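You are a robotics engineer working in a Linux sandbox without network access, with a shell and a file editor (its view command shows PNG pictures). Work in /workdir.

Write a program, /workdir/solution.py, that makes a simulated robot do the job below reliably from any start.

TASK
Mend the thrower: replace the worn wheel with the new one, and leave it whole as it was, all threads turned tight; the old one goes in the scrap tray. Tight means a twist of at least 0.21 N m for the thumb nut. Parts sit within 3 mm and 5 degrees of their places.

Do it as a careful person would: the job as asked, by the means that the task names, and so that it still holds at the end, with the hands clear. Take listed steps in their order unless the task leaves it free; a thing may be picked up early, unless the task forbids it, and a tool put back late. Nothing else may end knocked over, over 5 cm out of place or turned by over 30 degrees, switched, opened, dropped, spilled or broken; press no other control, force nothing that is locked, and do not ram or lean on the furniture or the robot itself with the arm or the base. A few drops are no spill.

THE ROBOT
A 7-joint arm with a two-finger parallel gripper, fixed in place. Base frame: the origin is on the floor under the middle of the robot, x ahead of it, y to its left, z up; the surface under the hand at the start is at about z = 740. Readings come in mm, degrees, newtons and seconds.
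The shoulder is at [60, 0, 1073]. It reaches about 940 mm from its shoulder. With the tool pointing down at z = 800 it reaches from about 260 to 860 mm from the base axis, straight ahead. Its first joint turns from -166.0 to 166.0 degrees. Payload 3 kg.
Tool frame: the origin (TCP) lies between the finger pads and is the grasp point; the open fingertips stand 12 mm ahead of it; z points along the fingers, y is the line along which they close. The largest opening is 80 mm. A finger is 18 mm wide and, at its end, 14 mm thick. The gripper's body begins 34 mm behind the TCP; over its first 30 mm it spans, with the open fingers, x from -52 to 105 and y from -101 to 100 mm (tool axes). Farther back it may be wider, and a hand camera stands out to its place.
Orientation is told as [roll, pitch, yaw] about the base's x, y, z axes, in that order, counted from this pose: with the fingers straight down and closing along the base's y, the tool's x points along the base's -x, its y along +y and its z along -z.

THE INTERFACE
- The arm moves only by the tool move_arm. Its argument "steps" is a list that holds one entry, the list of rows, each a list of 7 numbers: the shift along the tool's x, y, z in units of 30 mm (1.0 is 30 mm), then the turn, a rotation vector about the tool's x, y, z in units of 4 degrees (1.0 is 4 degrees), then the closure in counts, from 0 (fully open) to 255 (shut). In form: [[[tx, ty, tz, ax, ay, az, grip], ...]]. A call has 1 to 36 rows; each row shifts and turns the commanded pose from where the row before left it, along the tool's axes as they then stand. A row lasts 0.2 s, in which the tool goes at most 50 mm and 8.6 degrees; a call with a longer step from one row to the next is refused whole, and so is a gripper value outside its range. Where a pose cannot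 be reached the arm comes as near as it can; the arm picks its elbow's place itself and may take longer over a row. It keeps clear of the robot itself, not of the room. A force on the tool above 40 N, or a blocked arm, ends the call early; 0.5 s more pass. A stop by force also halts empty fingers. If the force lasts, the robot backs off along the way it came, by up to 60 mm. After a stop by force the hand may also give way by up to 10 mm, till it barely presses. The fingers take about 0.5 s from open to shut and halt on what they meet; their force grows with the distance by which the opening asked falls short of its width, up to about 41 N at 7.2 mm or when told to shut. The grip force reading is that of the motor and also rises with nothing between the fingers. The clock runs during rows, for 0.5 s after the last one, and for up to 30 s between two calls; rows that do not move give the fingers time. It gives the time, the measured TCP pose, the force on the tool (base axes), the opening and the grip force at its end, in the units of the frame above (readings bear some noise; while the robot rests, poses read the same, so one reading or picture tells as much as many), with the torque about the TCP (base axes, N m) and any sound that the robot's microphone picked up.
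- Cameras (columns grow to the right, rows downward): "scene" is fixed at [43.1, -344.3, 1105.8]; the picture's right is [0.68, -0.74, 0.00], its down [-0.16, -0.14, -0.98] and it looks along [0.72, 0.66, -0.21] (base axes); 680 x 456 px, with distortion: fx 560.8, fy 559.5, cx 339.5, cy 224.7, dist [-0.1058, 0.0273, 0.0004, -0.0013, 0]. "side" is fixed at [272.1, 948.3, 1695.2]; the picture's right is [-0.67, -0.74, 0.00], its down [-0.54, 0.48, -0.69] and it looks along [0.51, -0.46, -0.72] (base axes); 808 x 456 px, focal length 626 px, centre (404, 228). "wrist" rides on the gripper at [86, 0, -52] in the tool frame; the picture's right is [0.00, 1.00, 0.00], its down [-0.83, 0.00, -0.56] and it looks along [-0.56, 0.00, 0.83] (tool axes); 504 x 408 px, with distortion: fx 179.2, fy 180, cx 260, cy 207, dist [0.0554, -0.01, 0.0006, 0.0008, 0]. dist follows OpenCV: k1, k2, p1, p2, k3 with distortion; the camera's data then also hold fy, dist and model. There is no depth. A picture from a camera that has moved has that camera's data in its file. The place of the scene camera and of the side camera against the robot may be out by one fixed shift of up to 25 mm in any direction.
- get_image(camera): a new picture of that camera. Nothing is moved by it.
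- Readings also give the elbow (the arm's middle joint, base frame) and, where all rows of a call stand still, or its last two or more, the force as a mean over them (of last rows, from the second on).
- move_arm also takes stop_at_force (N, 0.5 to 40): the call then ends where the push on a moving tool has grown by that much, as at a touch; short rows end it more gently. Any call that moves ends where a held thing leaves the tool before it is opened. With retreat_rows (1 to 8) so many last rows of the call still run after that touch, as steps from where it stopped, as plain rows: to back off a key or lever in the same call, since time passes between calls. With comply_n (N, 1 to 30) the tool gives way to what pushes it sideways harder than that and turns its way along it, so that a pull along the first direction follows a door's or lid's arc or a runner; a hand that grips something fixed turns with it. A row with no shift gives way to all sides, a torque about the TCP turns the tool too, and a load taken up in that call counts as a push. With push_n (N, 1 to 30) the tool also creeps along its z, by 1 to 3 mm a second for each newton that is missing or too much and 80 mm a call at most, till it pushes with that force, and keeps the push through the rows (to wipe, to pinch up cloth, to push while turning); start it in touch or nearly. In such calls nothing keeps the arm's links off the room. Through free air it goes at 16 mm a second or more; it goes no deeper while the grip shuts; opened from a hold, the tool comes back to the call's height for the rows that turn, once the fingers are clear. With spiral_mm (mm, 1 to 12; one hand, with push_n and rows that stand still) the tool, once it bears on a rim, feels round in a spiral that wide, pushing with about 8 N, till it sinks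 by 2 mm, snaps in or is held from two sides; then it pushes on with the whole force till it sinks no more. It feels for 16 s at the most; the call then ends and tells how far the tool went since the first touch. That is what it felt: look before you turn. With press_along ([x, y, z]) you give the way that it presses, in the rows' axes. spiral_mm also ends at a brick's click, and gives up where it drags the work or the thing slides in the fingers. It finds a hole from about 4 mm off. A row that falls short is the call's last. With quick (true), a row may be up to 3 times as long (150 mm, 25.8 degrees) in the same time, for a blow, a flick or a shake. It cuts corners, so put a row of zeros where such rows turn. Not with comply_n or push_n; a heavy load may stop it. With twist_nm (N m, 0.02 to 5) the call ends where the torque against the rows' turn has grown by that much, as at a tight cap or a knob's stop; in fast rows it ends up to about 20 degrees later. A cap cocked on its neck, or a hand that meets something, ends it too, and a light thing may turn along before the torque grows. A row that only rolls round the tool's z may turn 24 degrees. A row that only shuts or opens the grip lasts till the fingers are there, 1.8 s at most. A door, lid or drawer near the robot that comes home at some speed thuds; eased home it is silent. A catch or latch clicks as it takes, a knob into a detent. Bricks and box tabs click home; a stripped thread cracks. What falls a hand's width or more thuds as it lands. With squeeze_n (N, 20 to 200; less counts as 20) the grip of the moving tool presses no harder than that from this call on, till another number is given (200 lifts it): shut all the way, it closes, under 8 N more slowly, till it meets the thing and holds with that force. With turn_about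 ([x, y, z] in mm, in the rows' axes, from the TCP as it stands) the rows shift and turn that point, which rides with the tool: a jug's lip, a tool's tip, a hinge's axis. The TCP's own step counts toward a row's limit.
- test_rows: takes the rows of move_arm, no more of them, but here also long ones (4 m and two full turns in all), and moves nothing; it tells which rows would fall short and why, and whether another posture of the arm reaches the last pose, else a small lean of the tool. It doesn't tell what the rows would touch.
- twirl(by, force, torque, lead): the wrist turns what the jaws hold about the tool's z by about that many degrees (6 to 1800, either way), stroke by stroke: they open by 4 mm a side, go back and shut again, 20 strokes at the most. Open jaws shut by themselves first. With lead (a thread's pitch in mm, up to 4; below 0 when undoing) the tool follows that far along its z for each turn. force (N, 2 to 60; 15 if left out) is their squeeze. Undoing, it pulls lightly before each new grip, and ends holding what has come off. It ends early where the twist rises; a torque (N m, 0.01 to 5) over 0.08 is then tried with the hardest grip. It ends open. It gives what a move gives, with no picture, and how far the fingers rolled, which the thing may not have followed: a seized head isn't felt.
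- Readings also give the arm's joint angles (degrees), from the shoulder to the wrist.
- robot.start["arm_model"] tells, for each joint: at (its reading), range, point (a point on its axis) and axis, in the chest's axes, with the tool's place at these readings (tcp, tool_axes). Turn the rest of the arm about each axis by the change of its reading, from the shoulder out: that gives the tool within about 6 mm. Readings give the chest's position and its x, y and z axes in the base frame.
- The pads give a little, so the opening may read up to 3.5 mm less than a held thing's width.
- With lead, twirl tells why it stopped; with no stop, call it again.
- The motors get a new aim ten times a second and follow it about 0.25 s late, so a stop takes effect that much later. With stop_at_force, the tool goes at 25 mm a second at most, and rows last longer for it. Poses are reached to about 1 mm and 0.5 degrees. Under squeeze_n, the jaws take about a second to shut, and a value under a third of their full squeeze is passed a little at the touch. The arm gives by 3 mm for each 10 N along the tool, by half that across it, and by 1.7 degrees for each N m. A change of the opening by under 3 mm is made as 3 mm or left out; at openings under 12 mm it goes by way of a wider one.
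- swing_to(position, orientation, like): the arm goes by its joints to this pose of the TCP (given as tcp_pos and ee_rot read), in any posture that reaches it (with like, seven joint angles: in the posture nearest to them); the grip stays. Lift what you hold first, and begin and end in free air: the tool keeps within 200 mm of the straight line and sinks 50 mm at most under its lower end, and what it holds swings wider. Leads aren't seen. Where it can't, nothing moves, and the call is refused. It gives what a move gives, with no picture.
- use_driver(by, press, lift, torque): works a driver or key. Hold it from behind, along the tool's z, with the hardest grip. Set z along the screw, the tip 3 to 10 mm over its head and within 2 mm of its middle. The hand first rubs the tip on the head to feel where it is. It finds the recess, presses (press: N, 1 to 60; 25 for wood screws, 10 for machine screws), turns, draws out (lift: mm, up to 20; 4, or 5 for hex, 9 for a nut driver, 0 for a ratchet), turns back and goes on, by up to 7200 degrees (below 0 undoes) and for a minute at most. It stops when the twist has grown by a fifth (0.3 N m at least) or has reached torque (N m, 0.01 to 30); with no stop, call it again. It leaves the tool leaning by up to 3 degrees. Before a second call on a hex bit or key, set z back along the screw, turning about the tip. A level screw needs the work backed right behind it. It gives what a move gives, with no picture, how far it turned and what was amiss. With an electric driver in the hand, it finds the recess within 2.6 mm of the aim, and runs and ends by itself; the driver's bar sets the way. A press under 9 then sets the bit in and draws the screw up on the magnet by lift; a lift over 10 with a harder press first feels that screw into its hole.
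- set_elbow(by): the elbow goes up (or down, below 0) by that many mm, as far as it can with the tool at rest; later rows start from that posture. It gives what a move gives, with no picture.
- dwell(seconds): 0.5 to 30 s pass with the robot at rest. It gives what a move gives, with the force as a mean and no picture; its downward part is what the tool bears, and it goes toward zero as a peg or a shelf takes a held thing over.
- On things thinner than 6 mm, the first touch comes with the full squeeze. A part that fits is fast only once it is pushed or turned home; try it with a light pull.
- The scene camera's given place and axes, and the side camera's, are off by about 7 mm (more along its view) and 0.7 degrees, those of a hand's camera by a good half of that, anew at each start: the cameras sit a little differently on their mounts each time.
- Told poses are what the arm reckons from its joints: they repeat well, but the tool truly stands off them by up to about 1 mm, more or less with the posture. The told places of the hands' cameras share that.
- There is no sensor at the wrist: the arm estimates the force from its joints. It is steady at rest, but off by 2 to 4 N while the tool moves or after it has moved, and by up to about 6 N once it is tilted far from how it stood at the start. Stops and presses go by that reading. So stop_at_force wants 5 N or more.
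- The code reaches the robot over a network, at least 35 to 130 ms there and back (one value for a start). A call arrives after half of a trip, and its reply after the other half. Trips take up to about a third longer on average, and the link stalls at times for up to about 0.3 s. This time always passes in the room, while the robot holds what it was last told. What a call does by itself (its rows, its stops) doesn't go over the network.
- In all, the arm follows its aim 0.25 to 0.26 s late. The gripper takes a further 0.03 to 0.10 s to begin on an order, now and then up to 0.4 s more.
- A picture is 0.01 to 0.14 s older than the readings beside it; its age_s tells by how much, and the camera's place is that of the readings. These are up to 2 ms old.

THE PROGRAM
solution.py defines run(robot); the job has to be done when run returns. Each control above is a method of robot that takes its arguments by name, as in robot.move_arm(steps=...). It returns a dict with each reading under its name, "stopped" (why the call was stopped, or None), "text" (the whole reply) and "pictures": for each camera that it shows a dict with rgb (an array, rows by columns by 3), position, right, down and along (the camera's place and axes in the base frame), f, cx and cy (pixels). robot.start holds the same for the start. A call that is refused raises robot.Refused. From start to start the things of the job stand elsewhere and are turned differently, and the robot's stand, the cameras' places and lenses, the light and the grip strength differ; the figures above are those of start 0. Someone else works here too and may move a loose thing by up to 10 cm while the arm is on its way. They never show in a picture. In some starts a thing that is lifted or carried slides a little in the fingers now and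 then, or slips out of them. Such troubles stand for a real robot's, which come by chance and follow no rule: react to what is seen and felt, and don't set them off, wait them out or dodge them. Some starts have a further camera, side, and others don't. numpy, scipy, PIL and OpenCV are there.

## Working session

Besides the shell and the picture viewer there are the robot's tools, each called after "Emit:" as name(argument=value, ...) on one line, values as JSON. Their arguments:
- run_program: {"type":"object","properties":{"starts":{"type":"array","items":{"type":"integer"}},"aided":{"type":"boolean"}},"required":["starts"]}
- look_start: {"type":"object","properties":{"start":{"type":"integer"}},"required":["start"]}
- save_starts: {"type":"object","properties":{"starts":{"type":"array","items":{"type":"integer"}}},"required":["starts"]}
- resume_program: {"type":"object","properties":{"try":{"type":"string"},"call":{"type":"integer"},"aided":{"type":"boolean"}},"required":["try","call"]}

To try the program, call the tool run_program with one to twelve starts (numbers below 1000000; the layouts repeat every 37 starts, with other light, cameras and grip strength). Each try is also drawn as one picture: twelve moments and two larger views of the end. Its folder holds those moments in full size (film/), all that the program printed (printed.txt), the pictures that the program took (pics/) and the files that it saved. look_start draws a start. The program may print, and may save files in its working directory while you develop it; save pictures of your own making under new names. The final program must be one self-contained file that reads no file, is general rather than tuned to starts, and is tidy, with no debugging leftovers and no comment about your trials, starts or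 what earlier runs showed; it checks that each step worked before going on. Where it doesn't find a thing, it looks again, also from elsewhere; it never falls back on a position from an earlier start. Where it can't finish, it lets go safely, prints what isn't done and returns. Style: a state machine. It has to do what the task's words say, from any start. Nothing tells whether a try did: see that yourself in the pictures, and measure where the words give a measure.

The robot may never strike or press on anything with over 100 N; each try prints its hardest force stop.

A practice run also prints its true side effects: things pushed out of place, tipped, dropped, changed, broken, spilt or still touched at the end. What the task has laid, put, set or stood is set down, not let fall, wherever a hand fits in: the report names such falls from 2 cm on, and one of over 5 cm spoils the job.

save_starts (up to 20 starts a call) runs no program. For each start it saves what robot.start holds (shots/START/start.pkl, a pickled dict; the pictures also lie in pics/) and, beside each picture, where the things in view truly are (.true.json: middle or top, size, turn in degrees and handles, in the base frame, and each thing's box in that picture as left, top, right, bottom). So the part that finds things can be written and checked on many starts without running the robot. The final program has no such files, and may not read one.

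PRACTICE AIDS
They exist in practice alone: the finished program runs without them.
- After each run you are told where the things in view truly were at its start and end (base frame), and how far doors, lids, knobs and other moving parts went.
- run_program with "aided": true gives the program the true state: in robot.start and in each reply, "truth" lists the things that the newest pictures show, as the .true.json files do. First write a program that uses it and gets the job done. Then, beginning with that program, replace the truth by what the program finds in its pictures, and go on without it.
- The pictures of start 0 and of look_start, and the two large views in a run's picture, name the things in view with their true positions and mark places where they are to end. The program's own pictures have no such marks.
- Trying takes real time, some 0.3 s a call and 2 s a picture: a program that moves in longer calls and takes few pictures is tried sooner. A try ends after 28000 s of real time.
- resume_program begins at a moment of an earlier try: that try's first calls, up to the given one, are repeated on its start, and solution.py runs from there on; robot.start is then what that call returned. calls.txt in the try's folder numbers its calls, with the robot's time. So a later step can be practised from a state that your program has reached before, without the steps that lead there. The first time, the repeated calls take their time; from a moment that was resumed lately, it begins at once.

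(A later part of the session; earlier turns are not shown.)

View /tmp/m_scene0.png

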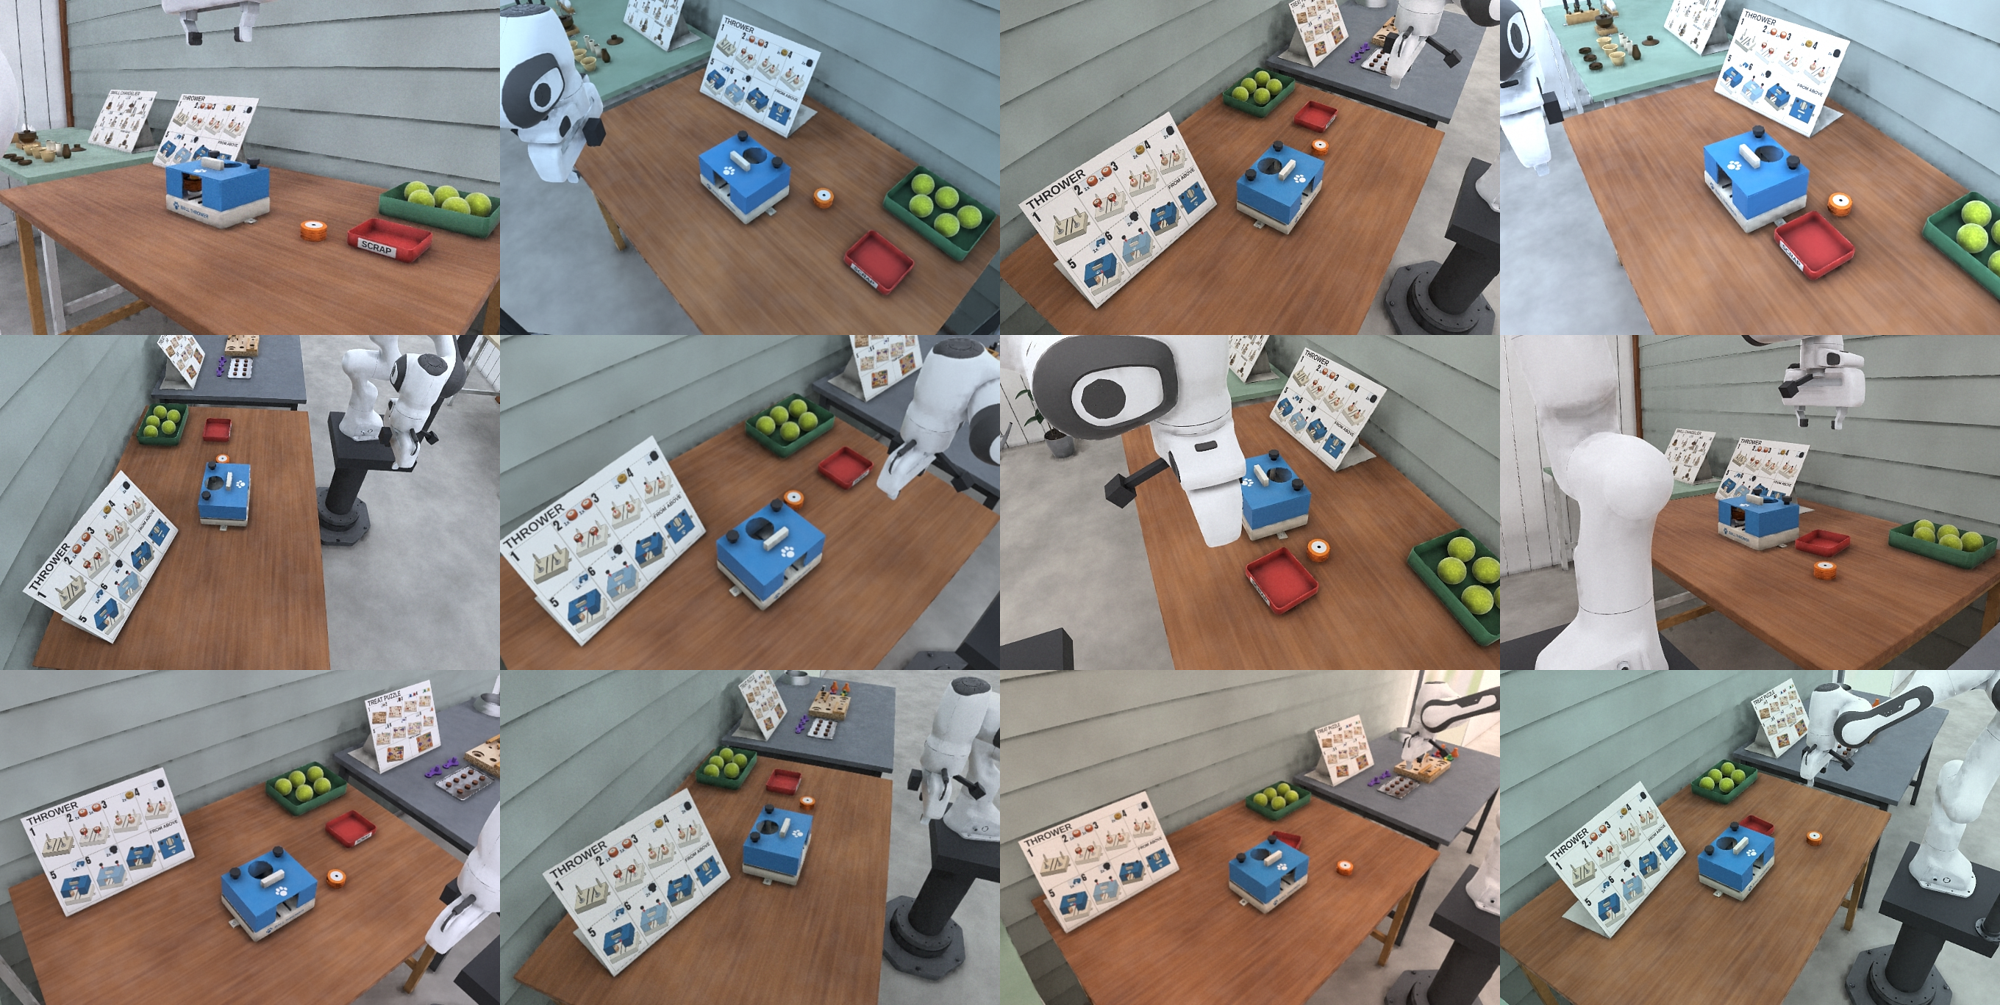

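View /tmp/m_wrist0.png

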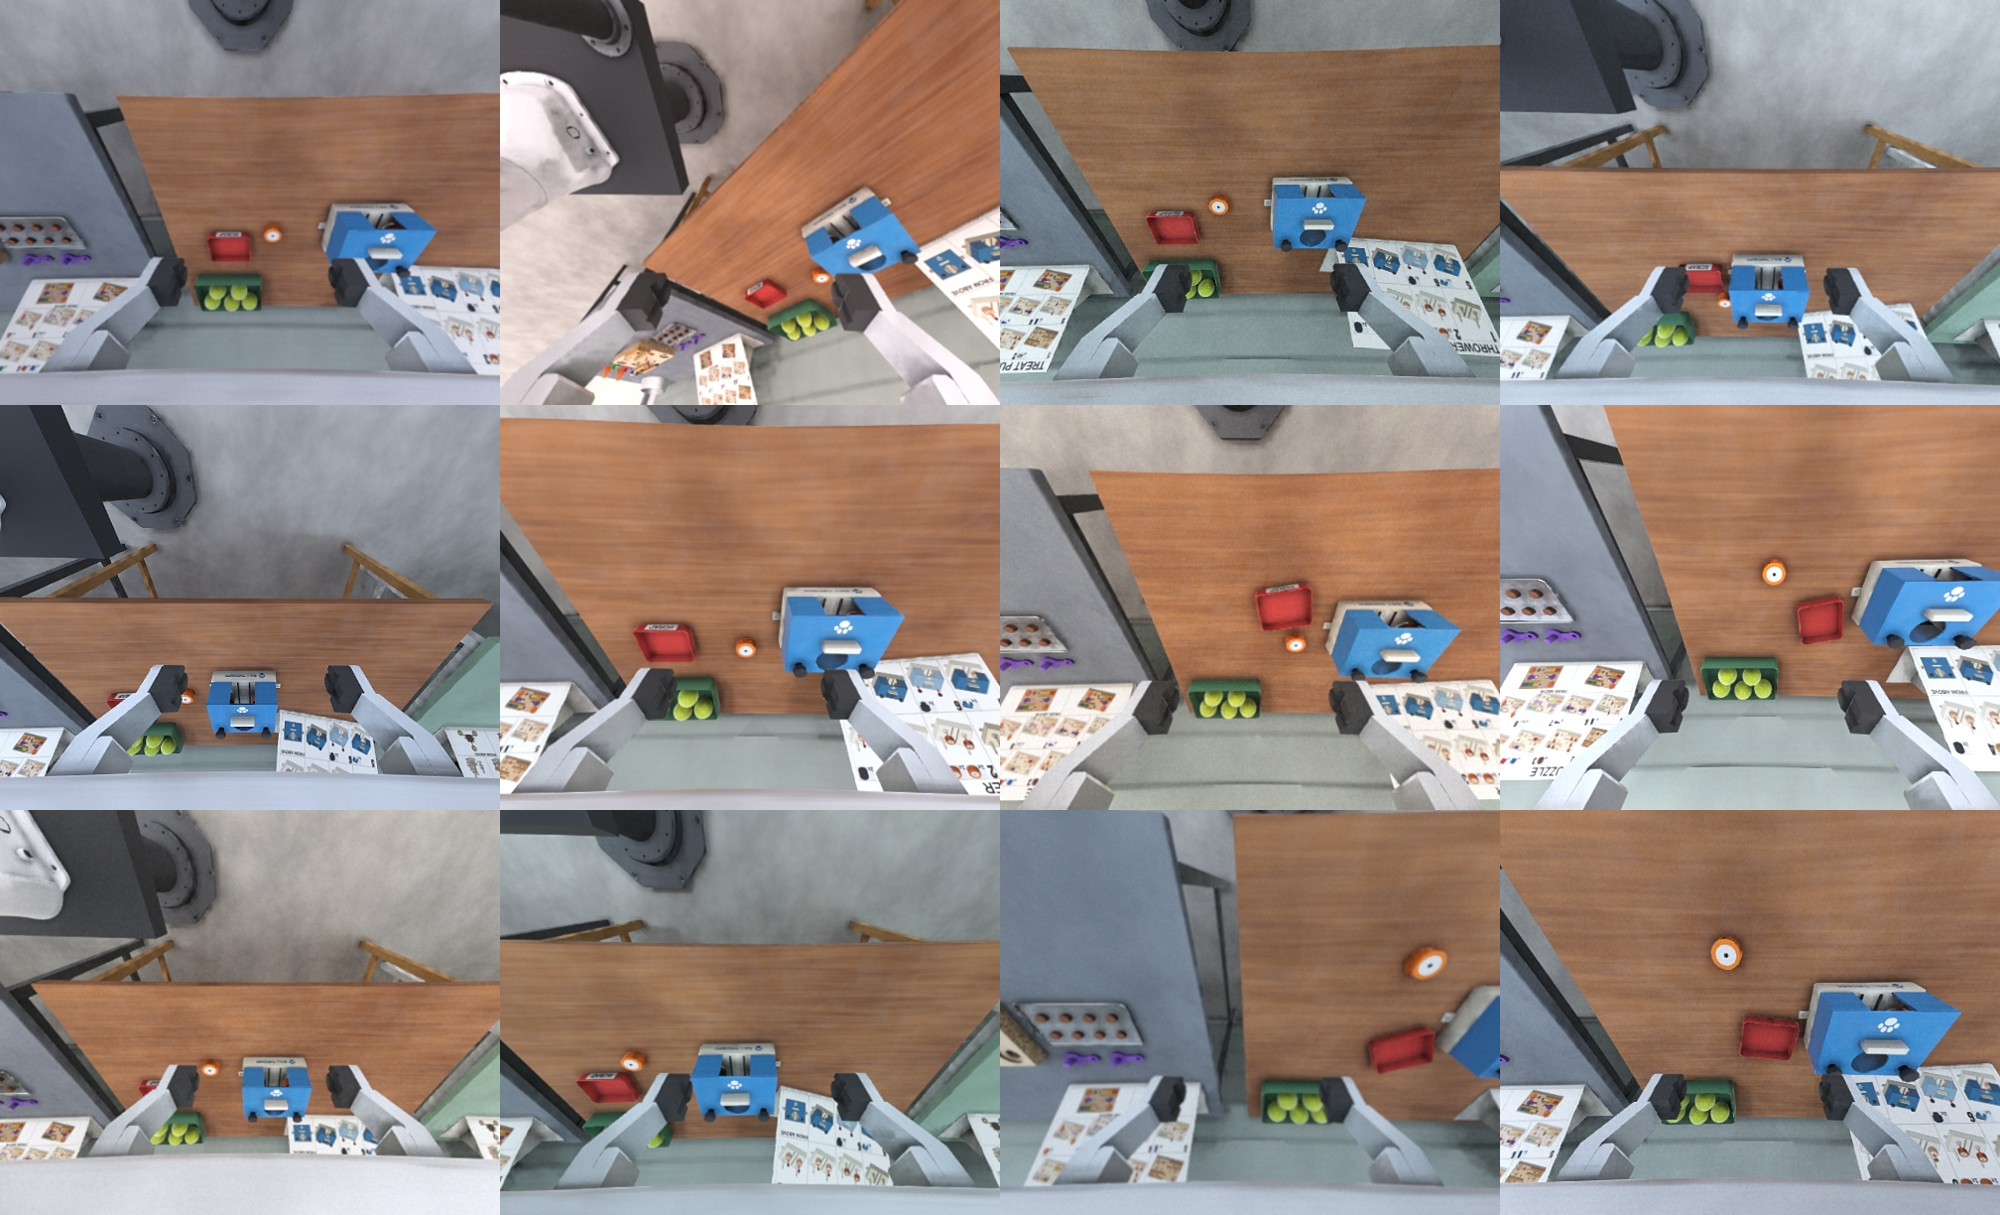

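```bash
mkdir -p /workdir/dev; cd /workdir/dev; cat > base.py <<'E'
import numpy as np, pickle, time
from scipy.spatial.transform import Rotation as Rot
R0=np.diag([-1.,1,-1])
def rot_of(rpy): return Rot.from_euler('xyz',rpy,degrees=True).as_matrix()@R0
def rpy_of(R): return Rot.from_matrix(R@R0).as_euler('xyz',degrees=True)
def Rz(a): return Rot.from_euler('z',a,degrees=True).as_matrix()
def Ry(a): return Rot.from_euler('y',a,degrees=True).as_matrix()
def att(yaw,lean=0): return Rz(yaw)@Ry(-lean)@R0
def counts(mm): return float(np.clip(255*(1-mm/80),0,255))
class A:
    def __init__(s,robot):
        s.r=robot; s.g=0; s.n=0; s.take(robot.start); 
    def take(s,o,tag=None):
        s.o=o; s.p=np.array(o['tcp_pos'],float); s.R=rot_of(o['ee_rot'])
        if tag: print(tag,'t',o['clock'],o['tcp_pos'],o['ee_rot'],'F',o['wrist_force'],'M',o['moment'],'op',o['opening'],o['grasp_force'],'stop',o['stopped'],list(o.get('pictures',{})))
        return o
    def rows(s,p,R,step=35,turn=7,n=None):
        p=np.array(p,float)
        rv=Rot.from_matrix(s.R.T@R).as_rotvec(degrees=True)
        n=n or max(1,int(np.ceil(max(np.linalg.norm(p-s.p)/step,np.linalg.norm(rv)/turn))))
        out=[];Rc=s.R
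        for i in range(n):
            out.append(list(Rc.T@(p-s.p)/n/30)+list(rv/n/4)+[s.g]); Rc=Rc@Rot.from_rotvec(rv/n,degrees=True).as_matrix()
        return [[float(x) for x in r] for r in out]
    def go(s,p,R=None,step=35,turn=7,tag='go',**k):
        R=s.R if R is None else R
        rows=s.rows(p,R,step,turn)
        for i in range(0,len(rows),36):
            t=time.time(); o=s.take(s.r.move_arm(steps=[rows[i:i+36]],**k),tag)
            if o['stopped']: break
        return o
    def grip(s,mm,n=1,**k):
        s.g=counts(mm); return s.take(s.r.move_arm(steps=[[[0,0,0,0,0,0,s.g]]*n],**k),'grip')
    def snap(s,name,cam='wrist'):
        o=s.r.get_image(camera=cam)
        pickle.dump(dict(pic=o['pictures'][cam],p=s.p,R=s.R,o={k:v for k,v in o.items() if k!='pictures'},op=s.o['opening']),open(f'{s.n:03d}_{name}.pkl','wb')); s.n+=1
        return o
def truth(o,name): return [t for t in o['truth'] if t['name']==name]
E
cat > e1.py <<'E'
def run(robot):
    a=A(robot)
    print([m for m in dir(robot) if not m.startswith('_')])
    h=np.array(truth(robot.start,'blue hood')[0]['centre'])
    o=a.go([h[0]-50,h[1],1000],att(0)); print(o['text']); print(o.keys())
    o=a.snap('over'); print(o['text']); print(o.keys())
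    n=np.array([h[0]+56,h[1]-72,867])
    a.go(n+[0,0,60],att(0)); a.snap('n1')
    a.go(n+[0,0,30],att(0)); a.snap('n2')
    a.go(n+[0,0,30],att(90)); a.snap('n3')
    a.go(n+[0,0,30],att(180)); a.snap('n4')
    a.go(n+[0,0,30],att(90))
    a.go(n+[0,0,30],att(0))
    a.grip(50)
    a.go(n+[0,0,3],att(0),step=10); a.snap('n5')
    a.grip(0,squeeze_n=20); a.snap('n6')
    a.grip(45)
    for i in range(3):
        t=time.time()
        o=a.take(robot.twirl(by=-360,force=20,torque=0.6,lead=-1.25),'twirl'); print(o['text'],time.time()-t)
        o=a.snap('tw'); print(truth(o,'thumb nut'))
        if o['opening']<30: break
E
cat base.py e1.py > ../solution.py
```

```text
(no output)
```

Emit:
run_program(starts=[2], aided=true)

```text
start 2: the program crashed; ended at 47 s after 20 calls; force stops 0; side effects: none; picture: runs/003_start2/film.png
truly, at the start (base frame, mm): new wheel middle [624.0, 135.0, 754.0], turned 54.0 degrees; blue hood middle [625.0, 400.0, 831.0], turned -90.0 degrees; thumb nut middle [681.0, 472.0, 867.0], turned -90.0 degrees; thumb nut middle [681.0, 328.0, 867.0], turned -90.0 degrees; thrower scrap top [715.0, -20.0, 744.0], turned -90.0 degrees
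truly, at the end (base frame, mm): drive wheel middle [600.0, 457.0, 809.0], turned -90.0 degrees; brass spacer middle [600.0, 457.0, 827.0], turned -90.0 degrees; new wheel middle [624.0, 135.0, 754.0], turned 54.0 degrees; blue hood middle [625.0, 400.0, 831.0], turned -90.0 degrees; thumb nut middle [681.0, 472.0, 867.0], turned -90.0 degrees; thumb nut middle [681.0, 328.0, 868.0], turned -90.0 degrees; thrower scrap top [715.0, -20.0, 744.0], turned -90.0 degrees; scrap tray middle [715.0, -20.0, 755.0], turned -90.0 degrees; tennis ball middle [940.0, 0.0, 776.0], turned -90.0 degrees; ball thrower leaflet middle [882.0, 721.0, 873.0], turned -95.0 degrees
tool's z of", 'chest position', 'chest axes', 'truth', 'pictures'])
taken
dict_keys(['stopped', 'text', 'taken', 'truth', 'pictures'])
go t 3.8 [680.9, 328.6, 926.4] [0.1, 0.1, 0.0] F [-2.0, -0.3, 2.2] M [-0.01, -0.33, 0.03] op 79.9 0.1 stop None []
go t 4.7 [681.4, 327.4, 897.4] [0.0, 0.1, -0.1] F [-0.5, 0.0, 2.0] M [0.03, -0.13, 0.1] op 79.9 0.1 stop None []
go t 7.9 [680.6, 328.7, 897.3] [-0.3, 0.2, 90.3] F [-3.5, -1.1, 0.3] M [0.15, -0.38, -0.01] op 79.9 0.0 stop None []
go t 11.1 [680.9, 327.2, 897.5] [-0.2, 0.3, 179.8] F [-1.6, 0.9, 2.2] M [-0.22, -0.22, -0.02] op 79.9 0.0 stop None []
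go t 14.3 [681.3, 328.6, 897.6] [0.2, 0.0, 89.8] F [-1.5, -0.8, 1.6] M [0.04, -0.32, -0.12] op 79.9 0.0 stop None []
go t 17.4 [681.1, 327.7, 897.1] [0.1, 0.3, 0.0] F [-2.0, -1.7, 2.0] M [0.16, -0.28, -0.2] op 79.9 0.1 stop None []
grip t 18.4 [681.1, 327.7, 897.1] [0.1, 0.3, 0.1] F [-2.0, -1.8, 1.9] M [0.17, -0.29, -0.21] op 50.0 0.2 stop None []
go t 19.5 [681.4, 328.5, 870.8] [-0.1, -0.2, 0.0] F [-1.0, -0.2, 3.5] M [-0.05, -0.12, 0.06] op 50.0 0.0 stop None []
grip t 21.3 [681.3, 327.7, 870.4] [-0.1, -0.1, 0.0] F [-0.6, -2.5, 2.9] M [-0.2, -0.12, 0.01] op 28.9 20.4 stop None []
grip t 22.3 [680.9, 328.4, 870.4] [-0.1, -0.1, 0.0] F [-1.6, -1.0, 1.8] M [0.04, -0.17, 0.1] op 44.8 0.0 stop None []
twirl t 46.6 [680.7, 327.7, 871.7] [-0.1, 0.2, -179.8] F [-1.3, -1.4, 0.8] M [0.13, -0.18, -0.09] op 44.8 0.0 stop None []
clock: 46.6
tcp_pos: [680.7, 327.7, 871.7]
ee_rot: [-0.1, 0.2, -179.8]
wrist_force: [-1.3, -1.4, 0.8]
mean force: [-1.3, -1.4, 0.72]
moment: [0.13, -0.18, -0.09]
opening: 44.8
grasp_force: 0.0
joint angles: [1.1, 45.7, 33.4, 89.0, -29.1, 53.9, -136.4]
elbow: [333.1, 50.8, 1243.9]
chest position: [-0.0, 0.1, 1073.1]
chest axes: [[1.0, 0.0, 0.0], [0.0, 1.0, 0.0], [0.0, 0.0, 1.0]]
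fingers rolled: -360.0
strokes: 3 33.18266224861145
[{'name': 'thumb nut', 'centre': [681.0, 472.0, 867.0], 'size': [30.0, 30.0, 24.0], 'yaw': -90.0, 'tilt': 0, 'foot_top_z': [855.0, 879.0]}, {'name': 'thumb nut', 'centre': [681.0, 328.0, 868.0], 'size': [30.0, 30.0, 24.0], 'yaw': -90.0, 'tilt': 0, 'foot_top_z': [856.0, 880.0]}]
Traceback (most recent call last):
  File "solution.py", line 60, in run
    if o['opening']<30: break
       ~^^^^^^^^^^^
KeyError: 'opening'
```

```bash
cd /workdir/runs/003_start2; ls -R . | head -60; head -30 printed.txt | cut -c1-600; cat calls.txt | cut -c1-200
```

```text
.:
000_over.pkl
001_n1.pkl
002_n2.pkl
003_n3.pkl
004_n4.pkl
005_n5.pkl
006_n6.pkl
007_tw.pkl
calls.txt
film
film.png
pics
printed.txt
solution.py

./film:
00_0s.png
01_0s.png
02_8s.png
03_8s.png
04_14s.png
05_14s.png
06_20s.png
07_20s.png
08_47s.png
09_47s.png
10_47s.png
11_47s.png

./pics:
000_scene.json
000_scene.png
000_side.json
000_side.png
000_wrist.json
000_wrist.png
002_wrist.json
002_wrist.png
004_wrist.json
004_wrist.png
006_wrist.json
006_wrist.png
009_wrist.json
009_wrist.png
011_wrist.json
011_wrist.png
018_wrist.json
018_wrist.png
020_wrist.json
020_wrist.png
024_wrist.json
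024_wrist.png
['Refused', 'start']
go t 2.2 [574.6, 400.2, 1000.7] [-0.1, 0.1, 0.0] F [-1.7, -0.5, 1.8] M [-0.12, -0.22, -0.07] op 79.9 0.0 stop None []
clock: 2.2
tcp_pos: [574.6, 400.2, 1000.7]
ee_rot: [-0.1, 0.1, 0.0]
wrist_force: [-1.7, -0.5, 1.8]
moment: [-0.12, -0.22, -0.07]
opening: 79.9
grasp_force: 0.0
joint angles: [34.2, 21.7, 4.2, 99.5, -1.8, 58.9, 39.0]
elbow: [216.9, 114.0, 1336.0]
joints allow a turn about the tool's z of: [80.0, -280.0]
chest position: [-0.1, -0.0, 1073.1]
chest axes: [[1.0, 0.0, 0.0001], [0.0, 1.0, 0.0001], [-0.0001, -0.0001, 1.0]]
dict_keys(['stopped', 'text', 'clock', 'tcp_pos', 'ee_rot', 'wrist_force', 'moment', 'opening', 'grasp_force', 'joint angles', 'elbow', "joints allow a turn about the tool's z of", 'chest position', 'chest axes', 'truth', 'pictures'])
taken
dict_keys(['stopped', 'text', 'taken', 'truth', 'pictures'])
go t 3.8 [680.9, 328.6, 926.4] [0.1, 0.1, 0.0] F [-2.0, -0.3, 2.2] M [-0.01, -0.33, 0.03] op 79.9 0.1 stop None []
go t 4.7 [681.4, 327.4, 897.4] [0.0, 0.1, -0.1] F [-0.5, 0.0, 2.0] M [0.03, -0.13, 0.1] op 79.9 0.1 stop None []
go t 7.9 [680.6, 328.7, 897.3] [-0.3, 0.2, 90.3] F [-3.5, -1.1, 0.3] M [0.15, -0.38, -0.01] op 79.9 0.0 stop None []
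go t 11.1 [680.9, 327.2, 897.5] [-0.2, 0.3, 179.8] F [-1.6, 0.9, 2.2] M [-0.22, -0.22, -0.02] op 79.9 0.0 stop None []
go t 14.3 [681.3, 328.6, 897.6] [0.2, 0.0, 89.8] F [-1.5, -0.8, 1.6] M [0.04, -0.32, -0.12] op 79.9 0.0 stop None []
go t 17.4 [681.1, 327.7, 897.1] [0.1, 0.3, 0.0] F [-2.0, -1.7, 2.0] M [0.16, -0.28, -0.2] op 79.9 0.1 stop None []
grip t 18.4 [681.1, 327.7, 897.1] [0.1, 0.3, 0.1] F [-2.0, -1.8, 1.9] M [0.17, -0.29, -0.21] op 50.0 0.2 stop None []
go t 19.5 [681.4, 328.5, 870.8] [-0.1, -0.2, 0.0] F [-1.0, -0.2, 3.5] M [-0.05, -0.12, 0.06] op 50.0 0.0 stop None []
grip t 21.3 [681.3, 327.7, 870.4] [-0.1, -0.1, 0.0] F [-0.6, -2.5, 2.9] M [-0.2, -0.12, 0.01] op 28.9 20.4 stop None []
grip t 22.3 [680.9, 328.4, 870.4] [-0.1, -0.1, 0.0] F [-1.6, -1.0, 1.8] M [0.04, -0.17, 0.1] op 44.8 0.0 stop None []
twirl t 46.6 [680.7, 327.7, 871.7] [-0.1, 0.2, -179.8] F [-1.3, -1.4, 0.8] M [0.13, -0.18, -0.09] op 44.8 0.0 stop None []
clock: 46.6
tcp_pos: [680.7, 327.7, 871.7]
1 2.2 s move_arm
2 2.2 s get_image
3 3.8 s move_arm
4 3.8 s get_image
5 4.7 s move_arm
6 4.8 s get_image
7 7.9 s move_arm
8 8.0 s get_image
9 11.1 s move_arm
10 11.2 s get_image
11 14.3 s move_arm
12 17.4 s move_arm
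13 18.4 s move_arm
14 19.5 s move_arm
15 19.6 s get_image
16 21.3 s move_arm
17 21.4 s get_image
18 22.3 s move_arm
19 46.6 s twirl
20 46.6 s get_image
```

```bash
cd /workdir/dev; cat > mont.py <<'E'
import sys,pickle,glob,cv2,numpy as np
def mont(files,out,cols=2,scale=2,crop=None):
    ims=[]
    for f in files:
        if f.endswith('pkl'): im=pickle.load(open(f,'rb'))['pic']['rgb'][:,:,::-1].copy()
        else: im=cv2.imread(f)
        if crop: im=im[crop[1]:crop[3],crop[0]:crop[2]]
        im=cv2.resize(im,None,fx=scale,fy=scale,interpolation=cv2.INTER_CUBIC)
        cv2.putText(im,f.split('/')[-1],(5,18),0,0.6,(0,255,255),2); ims.append(im)
    h=max(i.shape[0] for i in ims); w=max(i.shape[1] for i in ims)
    M=np.zeros((h*((len(ims)+cols-1)//cols),w*cols,3),np.uint8)
    for i,im in enumerate(ims): M[i//cols*h:i//cols*h+im.shape[0],i%cols*w:i%cols*w+im.shape[1]]=im
    cv2.imwrite(out,M)
if __name__=='__main__':
    import argparse
    p=argparse.ArgumentParser(); p.add_argument('f',nargs='+'); p.add_argument('-c',type=int,default=2); p.add_argument('-s',type=float,default=2); p.add_argument('-o',default='/tmp/a.png'); p.add_argument('-r',type=int,nargs=4)
    a=p.parse_args(); mont(a.f,a.o,a.c,a.s,a.r)
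E
python3 mont.py ../runs/003_start2/00[0-36]_*.pkl ../runs/003_start2/004*.pkl -s 1.3 -c 3
```

```text
(no output)
```

View /tmp/a.png

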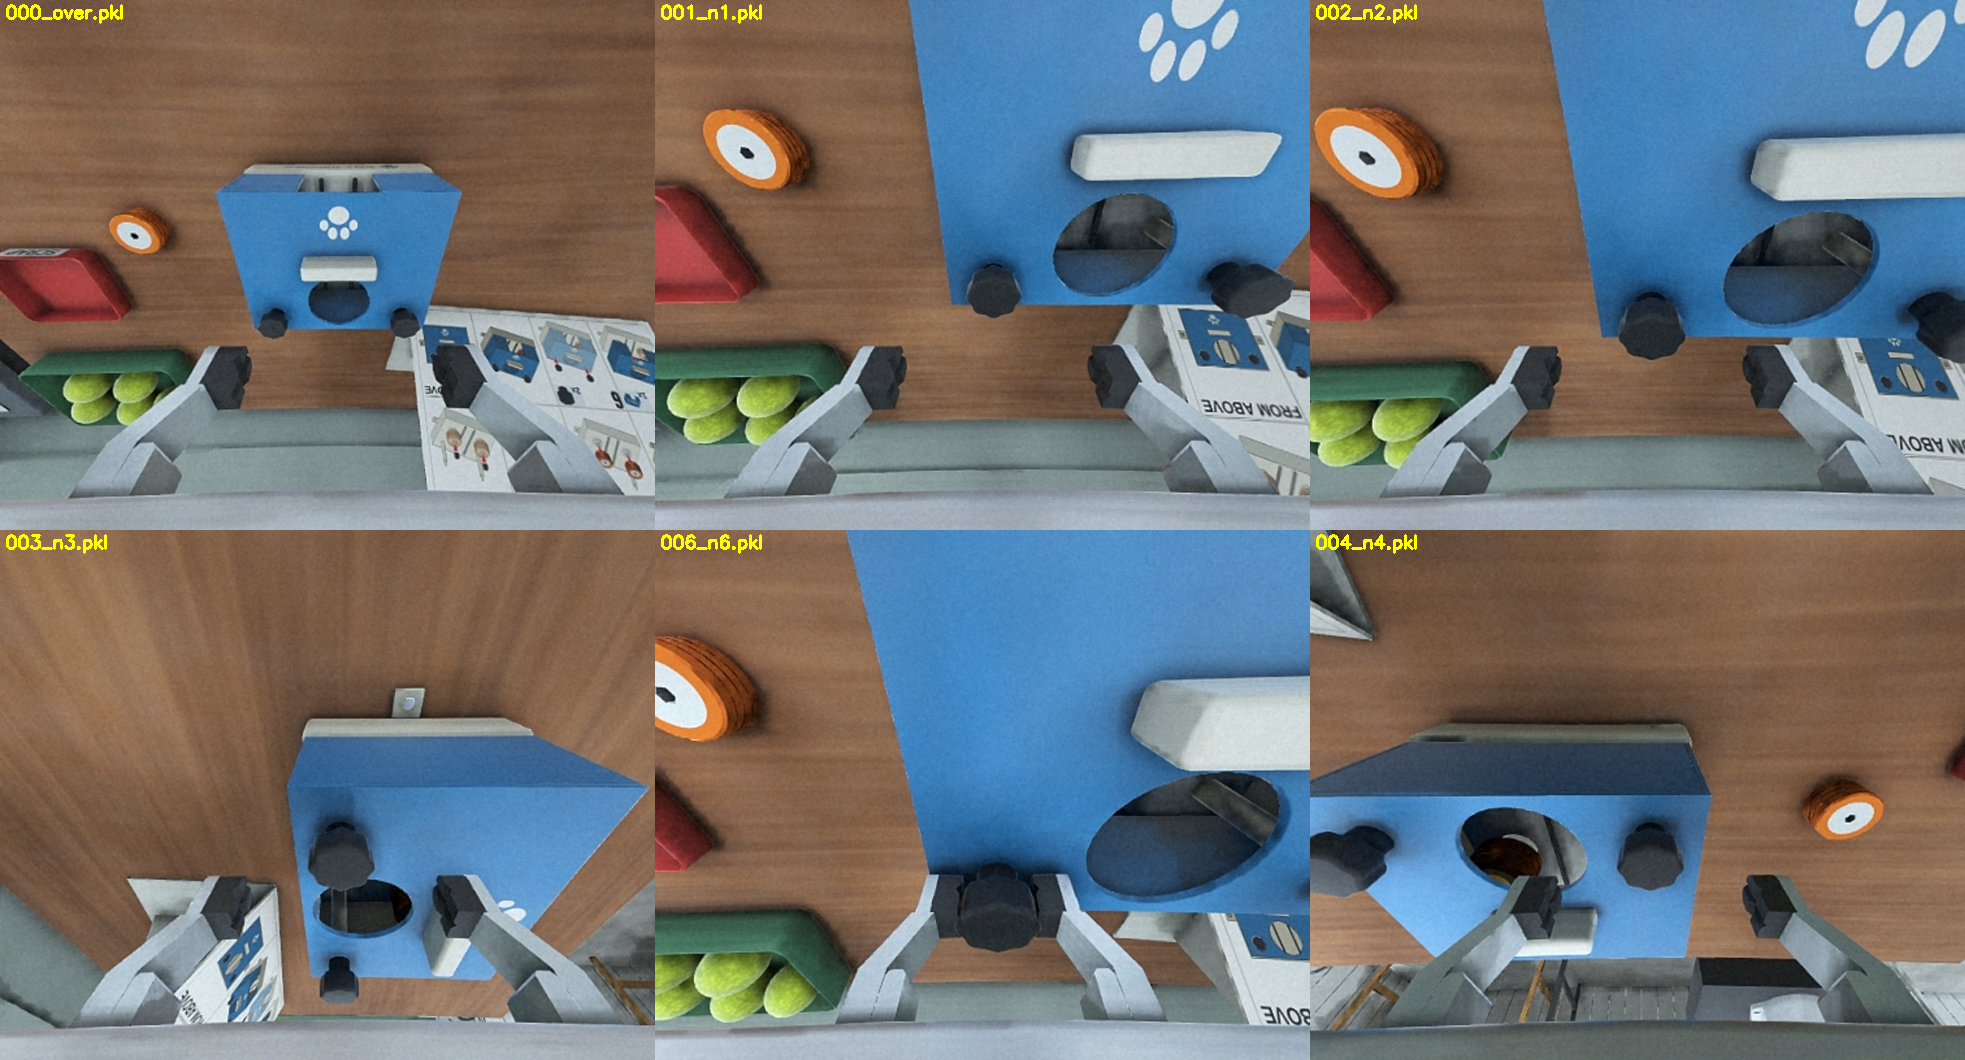

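```bash
cd /workdir/dev; cat > e2.py <<'E'
def undo(a,robot):
    for i in range(8):
        t=time.time()
        o=a.take(robot.twirl(by=-720,force=20,torque=0.6,lead=-1.25),'twirl'); print(o['text'].split('\n')[13:],time.time()-t)
        if o['opening']<33: break
    a.g=255
def run(robot):
    a=A(robot); a.g=counts(45)
    h=np.array([625,400,831])
    n=np.array([h[0]+56,h[1]-72,867])
    undo(a,robot)
    print(truth(a.snap('off'),'thumb nut'))
    a.go(a.p+[0,0,40],step=10)
    print(truth(a.snap('lift'),'thumb nut'))
    y=rpy_of(a.R)[2]
    if y<-100: y+=360
    a.go(a.p,att(y/2)); a.go(a.p,att(0))
    a.snap('lift0')
    a.go([480,330,900]); 
    a.go([480,330,775]); a.snap('low')
    a.go([480,330,745],step=3,stop_at_force=6)
    a.grip(50); a.snap('set')
    a.go(a.p+[0,0,40]);print(truth(a.snap('set2'),'thumb nut'))
    a.go([480,330,920]); a.go(n+[0,0,30]); a.snap('stud')
    a.go(n+[0,0,0]); a.snap('stud')
    a.go(n+[0,0,50]);
    n=np.array([h[0]+56,h[1]+72,867])
    a.go(n+[0,0,50]); a.go(n+[0,0,3],step=10)
    undo(a,robot)
    a.go(a.p+[0,0,40],step=10)
    y=rpy_of(a.R)[2]
    if y<-100: y+=360
    a.go(a.p,att(y/2)); a.go(a.p,att(0))
    a.go([480,400,900]); 
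    a.go([480,400,775]);
    a.go([480,400,745],step=3,stop_at_force=6)
    a.grip(50)
    a.go([480,400,920]); 
    a.go([625,400,920],att(90)); a.snap('handle')
    a.go([625,400,870],att(90),step=10); a.snap('handle')
    a.grip(0,squeeze_n=200); a.snap('handle')
E
cat base.py e2.py > ../solution.py
```

```text
(no output)
```

Emit:
resume_program(try="003_start2", call=19, aided=true)

```text
start 2: the program ran to its end; ended at 413 s after 42 calls; force stops 1, the hardest at 55 N; side effects: none; picture: runs/004_start2/film.png
truly, at the start (base frame, mm): new wheel middle [624.0, 135.0, 754.0], turned 54.0 degrees; blue hood middle [625.0, 400.0, 831.0], turned -90.0 degrees; thumb nut middle [681.0, 472.0, 867.0], turned -90.0 degrees; thumb nut middle [681.0, 328.0, 867.0], turned -90.0 degrees; thrower scrap top [715.0, -20.0, 744.0], turned -90.0 degrees
truly, at the end (base frame, mm): new wheel middle [624.0, 135.0, 754.0], turned 54.0 degrees; blue hood middle [626.0, 400.0, 831.0], turned -90.0 degrees; thumb nut middle [481.0, 401.0, 752.0], turned 89.0 degrees; thumb nut middle [480.0, 329.0, 752.0], turned 88.0 degrees; thrower scrap top [715.0, -20.0, 744.0], turned -90.0 degrees; ball thrower leaflet middle [882.0, 721.0, 873.0], turned -95.0 degrees; scrap tray middle [715.0, -20.0, 755.0], turned -90.0 degrees
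go t 216.9 [680.3, 327.3, 916.1] [-0.2, -0.1, 0.0] F [-0.1, -0.9, 2.4] M [0.01, 0.0, -0.04] op 49.6 0.1 stop None []
go t 218.4 [681.3, 471.7, 918.1] [-0.3, -0.2, -0.1] F [-0.2, -0.1, 2.2] M [-0.1, -0.13, -0.05] op 49.6 0.1 stop None []
go t 220.0 [681.4, 471.5, 869.3] [-0.2, -0.1, 0.0] F [-0.6, 0.1, 2.1] M [-0.03, -0.15, 0.09] op 49.6 0.1 stop None []
twirl t 272.2 [681.1, 472.0, 872.1] [0.2, 0.5, -179.8] F [0.2, -1.1, 0.5] M [0.04, 0.01, -0.03] op 44.8 0.0 stop None []
['strokes: 5'] 56.489442110061646
twirl t 332.6 [681.3, 471.7, 874.3] [-0.7, 0.9, -178.8] F [-1.7, -1.1, 1.2] M [-0.04, -0.3, 0.01] op 44.8 0.0 stop None []
['strokes: 5'] 45.188756704330444
twirl t 391.0 [681.1, 472.1, 882.8] [-1.0, 0.8, -178.3] F [-0.7, -1.1, 0.3] M [0.03, 0.0, -0.11] op 28.9 19.6 stop it has come off its thread and is still held []
['stopped: it has come off its thread and is still held'] 42.32086396217346
go t 392.3 [681.1, 471.9, 921.9] [-1.0, 0.8, -178.3] F [-1.8, -0.1, 1.6] M [-0.14, -0.27, -0.1] op 28.9 19.7 stop None []
go t 395.4 [681.3, 472.2, 922.4] [0.1, 0.0, 91.0] F [-1.8, 0.1, 1.2] M [-0.11, -0.23, 0.11] op 28.9 19.3 stop None []
go t 398.8 [681.0, 472.5, 922.1] [0.0, -0.1, 0.2] F [-1.1, 0.2, 0.0] M [-0.05, -0.27, 0.05] op 28.9 19.7 stop None []
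go t 400.7 [478.7, 400.0, 900.1] [0.0, -0.1, 0.1] F [-1.4, -1.0, 0.3] M [0.04, -0.17, 0.06] op 28.9 20.1 stop None []
go t 402.2 [480.5, 400.4, 775.2] [0.0, -0.2, 0.1] F [-1.7, -0.4, 1.2] M [0.01, -0.28, -0.07] op 28.9 19.2 stop None []
go t 404.5 [480.9, 400.1, 756.9] [0.0, -0.1, 0.1] F [-0.3, -0.9, 1.8] M [0.06, -0.08, 0.03] op 28.5 19.6 stop stopped in row 9: the force on the tool changed by as much as was asked; the commanded pose now lies on the row's line, as far along as the tool got []
grip t 405.5 [480.8, 400.1, 756.9] [0.0, -0.1, 0.1] F [-0.4, -1.1, 1.4] M [0.08, -0.07, 0.03] op 49.6 0.0 stop None []
go t 407.2 [479.1, 400.3, 919.8] [0.0, -0.1, 0.1] F [-2.6, -2.0, 2.2] M [0.22, -0.22, 0.07] op 49.6 0.1 stop None []
go t 410.3 [625.1, 399.9, 920.7] [0.2, -0.1, 90.3] F [-0.6, -1.7, 1.7] M [0.14, -0.07, -0.05] op 49.6 0.0 stop None []
go t 412.1 [625.9, 399.4, 868.8] [0.1, 0.0, 89.5] F [-1.9, -0.4, 1.2] M [-0.01, -0.25, -0.01] op 49.6 0.0 stop None []
grip t 413.0 [613.0, 400.8, 867.4] [0.6, 0.7, 90.1] F [-0.4, -1.5, 2.9] M [0.05, -0.11, -0.04] op 24.4 0.1 stop stopped in row 1: the force on the tool passed its limit at 55 N (the readings are from after the stop); the commanded pose is now the measured one []
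```

```bash
cd /workdir/dev; head -24 ../runs/004_start2/printed.txt | cut -c1-400; ls ../runs/004_start2/; python3 mont.py ../runs/004_start2/00[2-9]_*.pkl ../runs/004_start2/010*.pkl -s 1.3 -c 3
```

```text
twirl t 105.2 [680.8, 327.7, 873.7] [-0.9, 0.0, -179.1] F [-1.3, -1.0, 0.8] M [0.06, -0.24, 0.02] op 44.8 0.0 stop None []
['strokes: 5'] 67.23710703849792
twirl t 163.6 [680.7, 327.6, 876.7] [-0.8, -0.4, -179.0] F [-1.9, -0.7, 1.3] M [0.02, -0.18, 0.01] op 44.8 0.0 stop None []
['strokes: 5'] 51.837023973464966
twirl t 194.4 [680.4, 327.5, 883.9] [-0.5, 0.4, -119.0] F [-1.0, -0.8, 0.8] M [0.11, -0.19, -0.08] op 28.5 19.8 stop it has come off its thread and is still held []
['stopped: it has come off its thread and is still held'] 24.927953481674194
[{'name': 'thumb nut', 'centre': [681.0, 472.0, 867.0], 'size': [30.0, 30.0, 24.0], 'yaw': -90.0, 'tilt': 0, 'foot_top_z': [855.0, 879.0]}, {'name': 'thumb nut', 'centre': [681.0, 328.0, 878.0], 'size': [30.0, 30.0, 24.0], 'yaw': -31.0, 'tilt': 1, 'foot_top_z': [866.0, 891.0]}]
go t 195.8 [680.6, 327.1, 923.8] [-0.5, 0.4, -119.0] F [-0.5, 0.4, 0.8] M [-0.09, -0.22, -0.12] op 28.5 19.7 stop None []
[{'name': 'thumb nut', 'centre': [681.0, 472.0, 867.0], 'size': [30.0, 30.0, 24.0], 'yaw': -90.0, 'tilt': 0, 'foot_top_z': [855.0, 879.0]}, {'name': 'thumb nut', 'centre': [681.0, 327.0, 918.0], 'size': [30.0, 30.0, 24.0], 'yaw': -31.0, 'tilt': 1, 'foot_top_z': [906.0, 931.0]}]
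go t 200.0 [680.8, 327.7, 923.5] [-0.1, -0.1, 121.0] F [-2.1, -0.1, 2.1] M [-0.14, -0.25, 0.05] op 28.5 19.8 stop None []
go t 204.2 [680.3, 327.3, 923.5] [0.2, -0.1, 0.2] F [-1.9, -1.4, 1.6] M [0.02, -0.14, -0.07] op 28.5 19.5 stop None []
go t 206.1 [479.8, 332.1, 900.2] [-0.2, -0.2, 0.0] F [-2.0, -1.4, 2.6] M [0.08, -0.18, 0.12] op 28.5 19.6 stop None []
go t 207.4 [479.7, 330.8, 775.0] [-0.2, -0.2, 0.0] F [-1.7, -0.5, 1.1] M [0.03, -0.34, 0.06] op 28.5 19.8 stop None []
go t 209.8 [480.1, 329.2, 757.5] [-0.2, -0.1, 0.0] F [-0.8, -1.0, 1.8] M [0.03, -0.21, -0.06] op 28.5 20.1 stop stopped in row 9: the force on the tool changed by as much as was asked; the commanded pose now lies on the row's line, as far along as the tool got []
grip t 210.9 [480.1, 329.2, 757.4] [-0.2, -0.1, 0.0] F [-0.5, -0.7, 0.7] M [0.03, -0.22, -0.06] op 49.6 0.1 stop None []
go t 211.9 [479.7, 329.5, 797.6] [-0.2, -0.2, 0.0] F [0.4, 1.1, 1.0] M [-0.16, -0.04, -0.03] op 49.6 0.0 stop None []
[{'name': 'thumb nut', 'centre': [681.0, 472.0, 867.0], 'size': [30.0, 30.0, 24.0], 'yaw': -90.0, 'tilt': 0, 'foot_top_z': [855.0, 879.0]}, {'name': 'thumb nut', 'centre': [480.0, 329.0, 752.0], 'size': [30.0, 30.0, 24.0], 'yaw': 88.0, 'tilt': 0, 'foot_top_z': [740.0, 764.0]}]
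go t 213.3 [480.0, 329.2, 919.6] [-0.2, -0.1, -0.1] F [-1.7, -2.4, 1.9] M [0.29, -0.23, 0.04] op 49.6 0.1 stop None []
go t 215.1 [681.8, 327.3, 896.5] [-0.3, 0.1, 0.0] F [-2.2, -0.6, 0.2] M [-0.11, -0.35, -0.03] op 49.6 0.1 stop None []
go t 215.9 [681.0, 329.5, 867.6] [-0.2, -0.1, 0.0] F [-0.5, -2.0, 0.9] M [0.07, -0.13, 0.07] op 49.6 0.1 stop None []
go t 216.9 [680.3, 327.3, 916.1] [-0.2, -0.1, 0.0] F [-0.1, -0.9, 2.4] M [0.01, 0.0, -0.04] op 49.6 0.1 stop None []
go t 218.4 [681.3, 471.7, 918.1] [-0.3, -0.2, -0.1] F [-0.2, -0.1, 2.2] M [-0.1, -0.13, -0.05] op 49.6 0.1 stop None []
go t 220.0 [681.4, 471.5, 869.3] [-0.2, -0.1, 0.0] F [-0.6, 0.1, 2.1] M [-0.03, -0.15, 0.09] op 49.6 0.1 stop None []
twirl t 272.2 [681.1, 472.0, 872.1] [0.2, 0.5, -179.8] F [0.2, -1.1, 0.5] M [0.04, 0.01, -0.03] op 44.8 0.0 stop None []
000_off.pkl
001_lift.pkl
002_lift0.pkl
003_low.pkl
004_set.pkl
005_set2.pkl
006_stud.pkl
007_stud.pkl
008_handle.pkl
009_handle.pkl
010_handle.pkl
calls.txt
film
film.png
pics
printed.txt
solution.py
```

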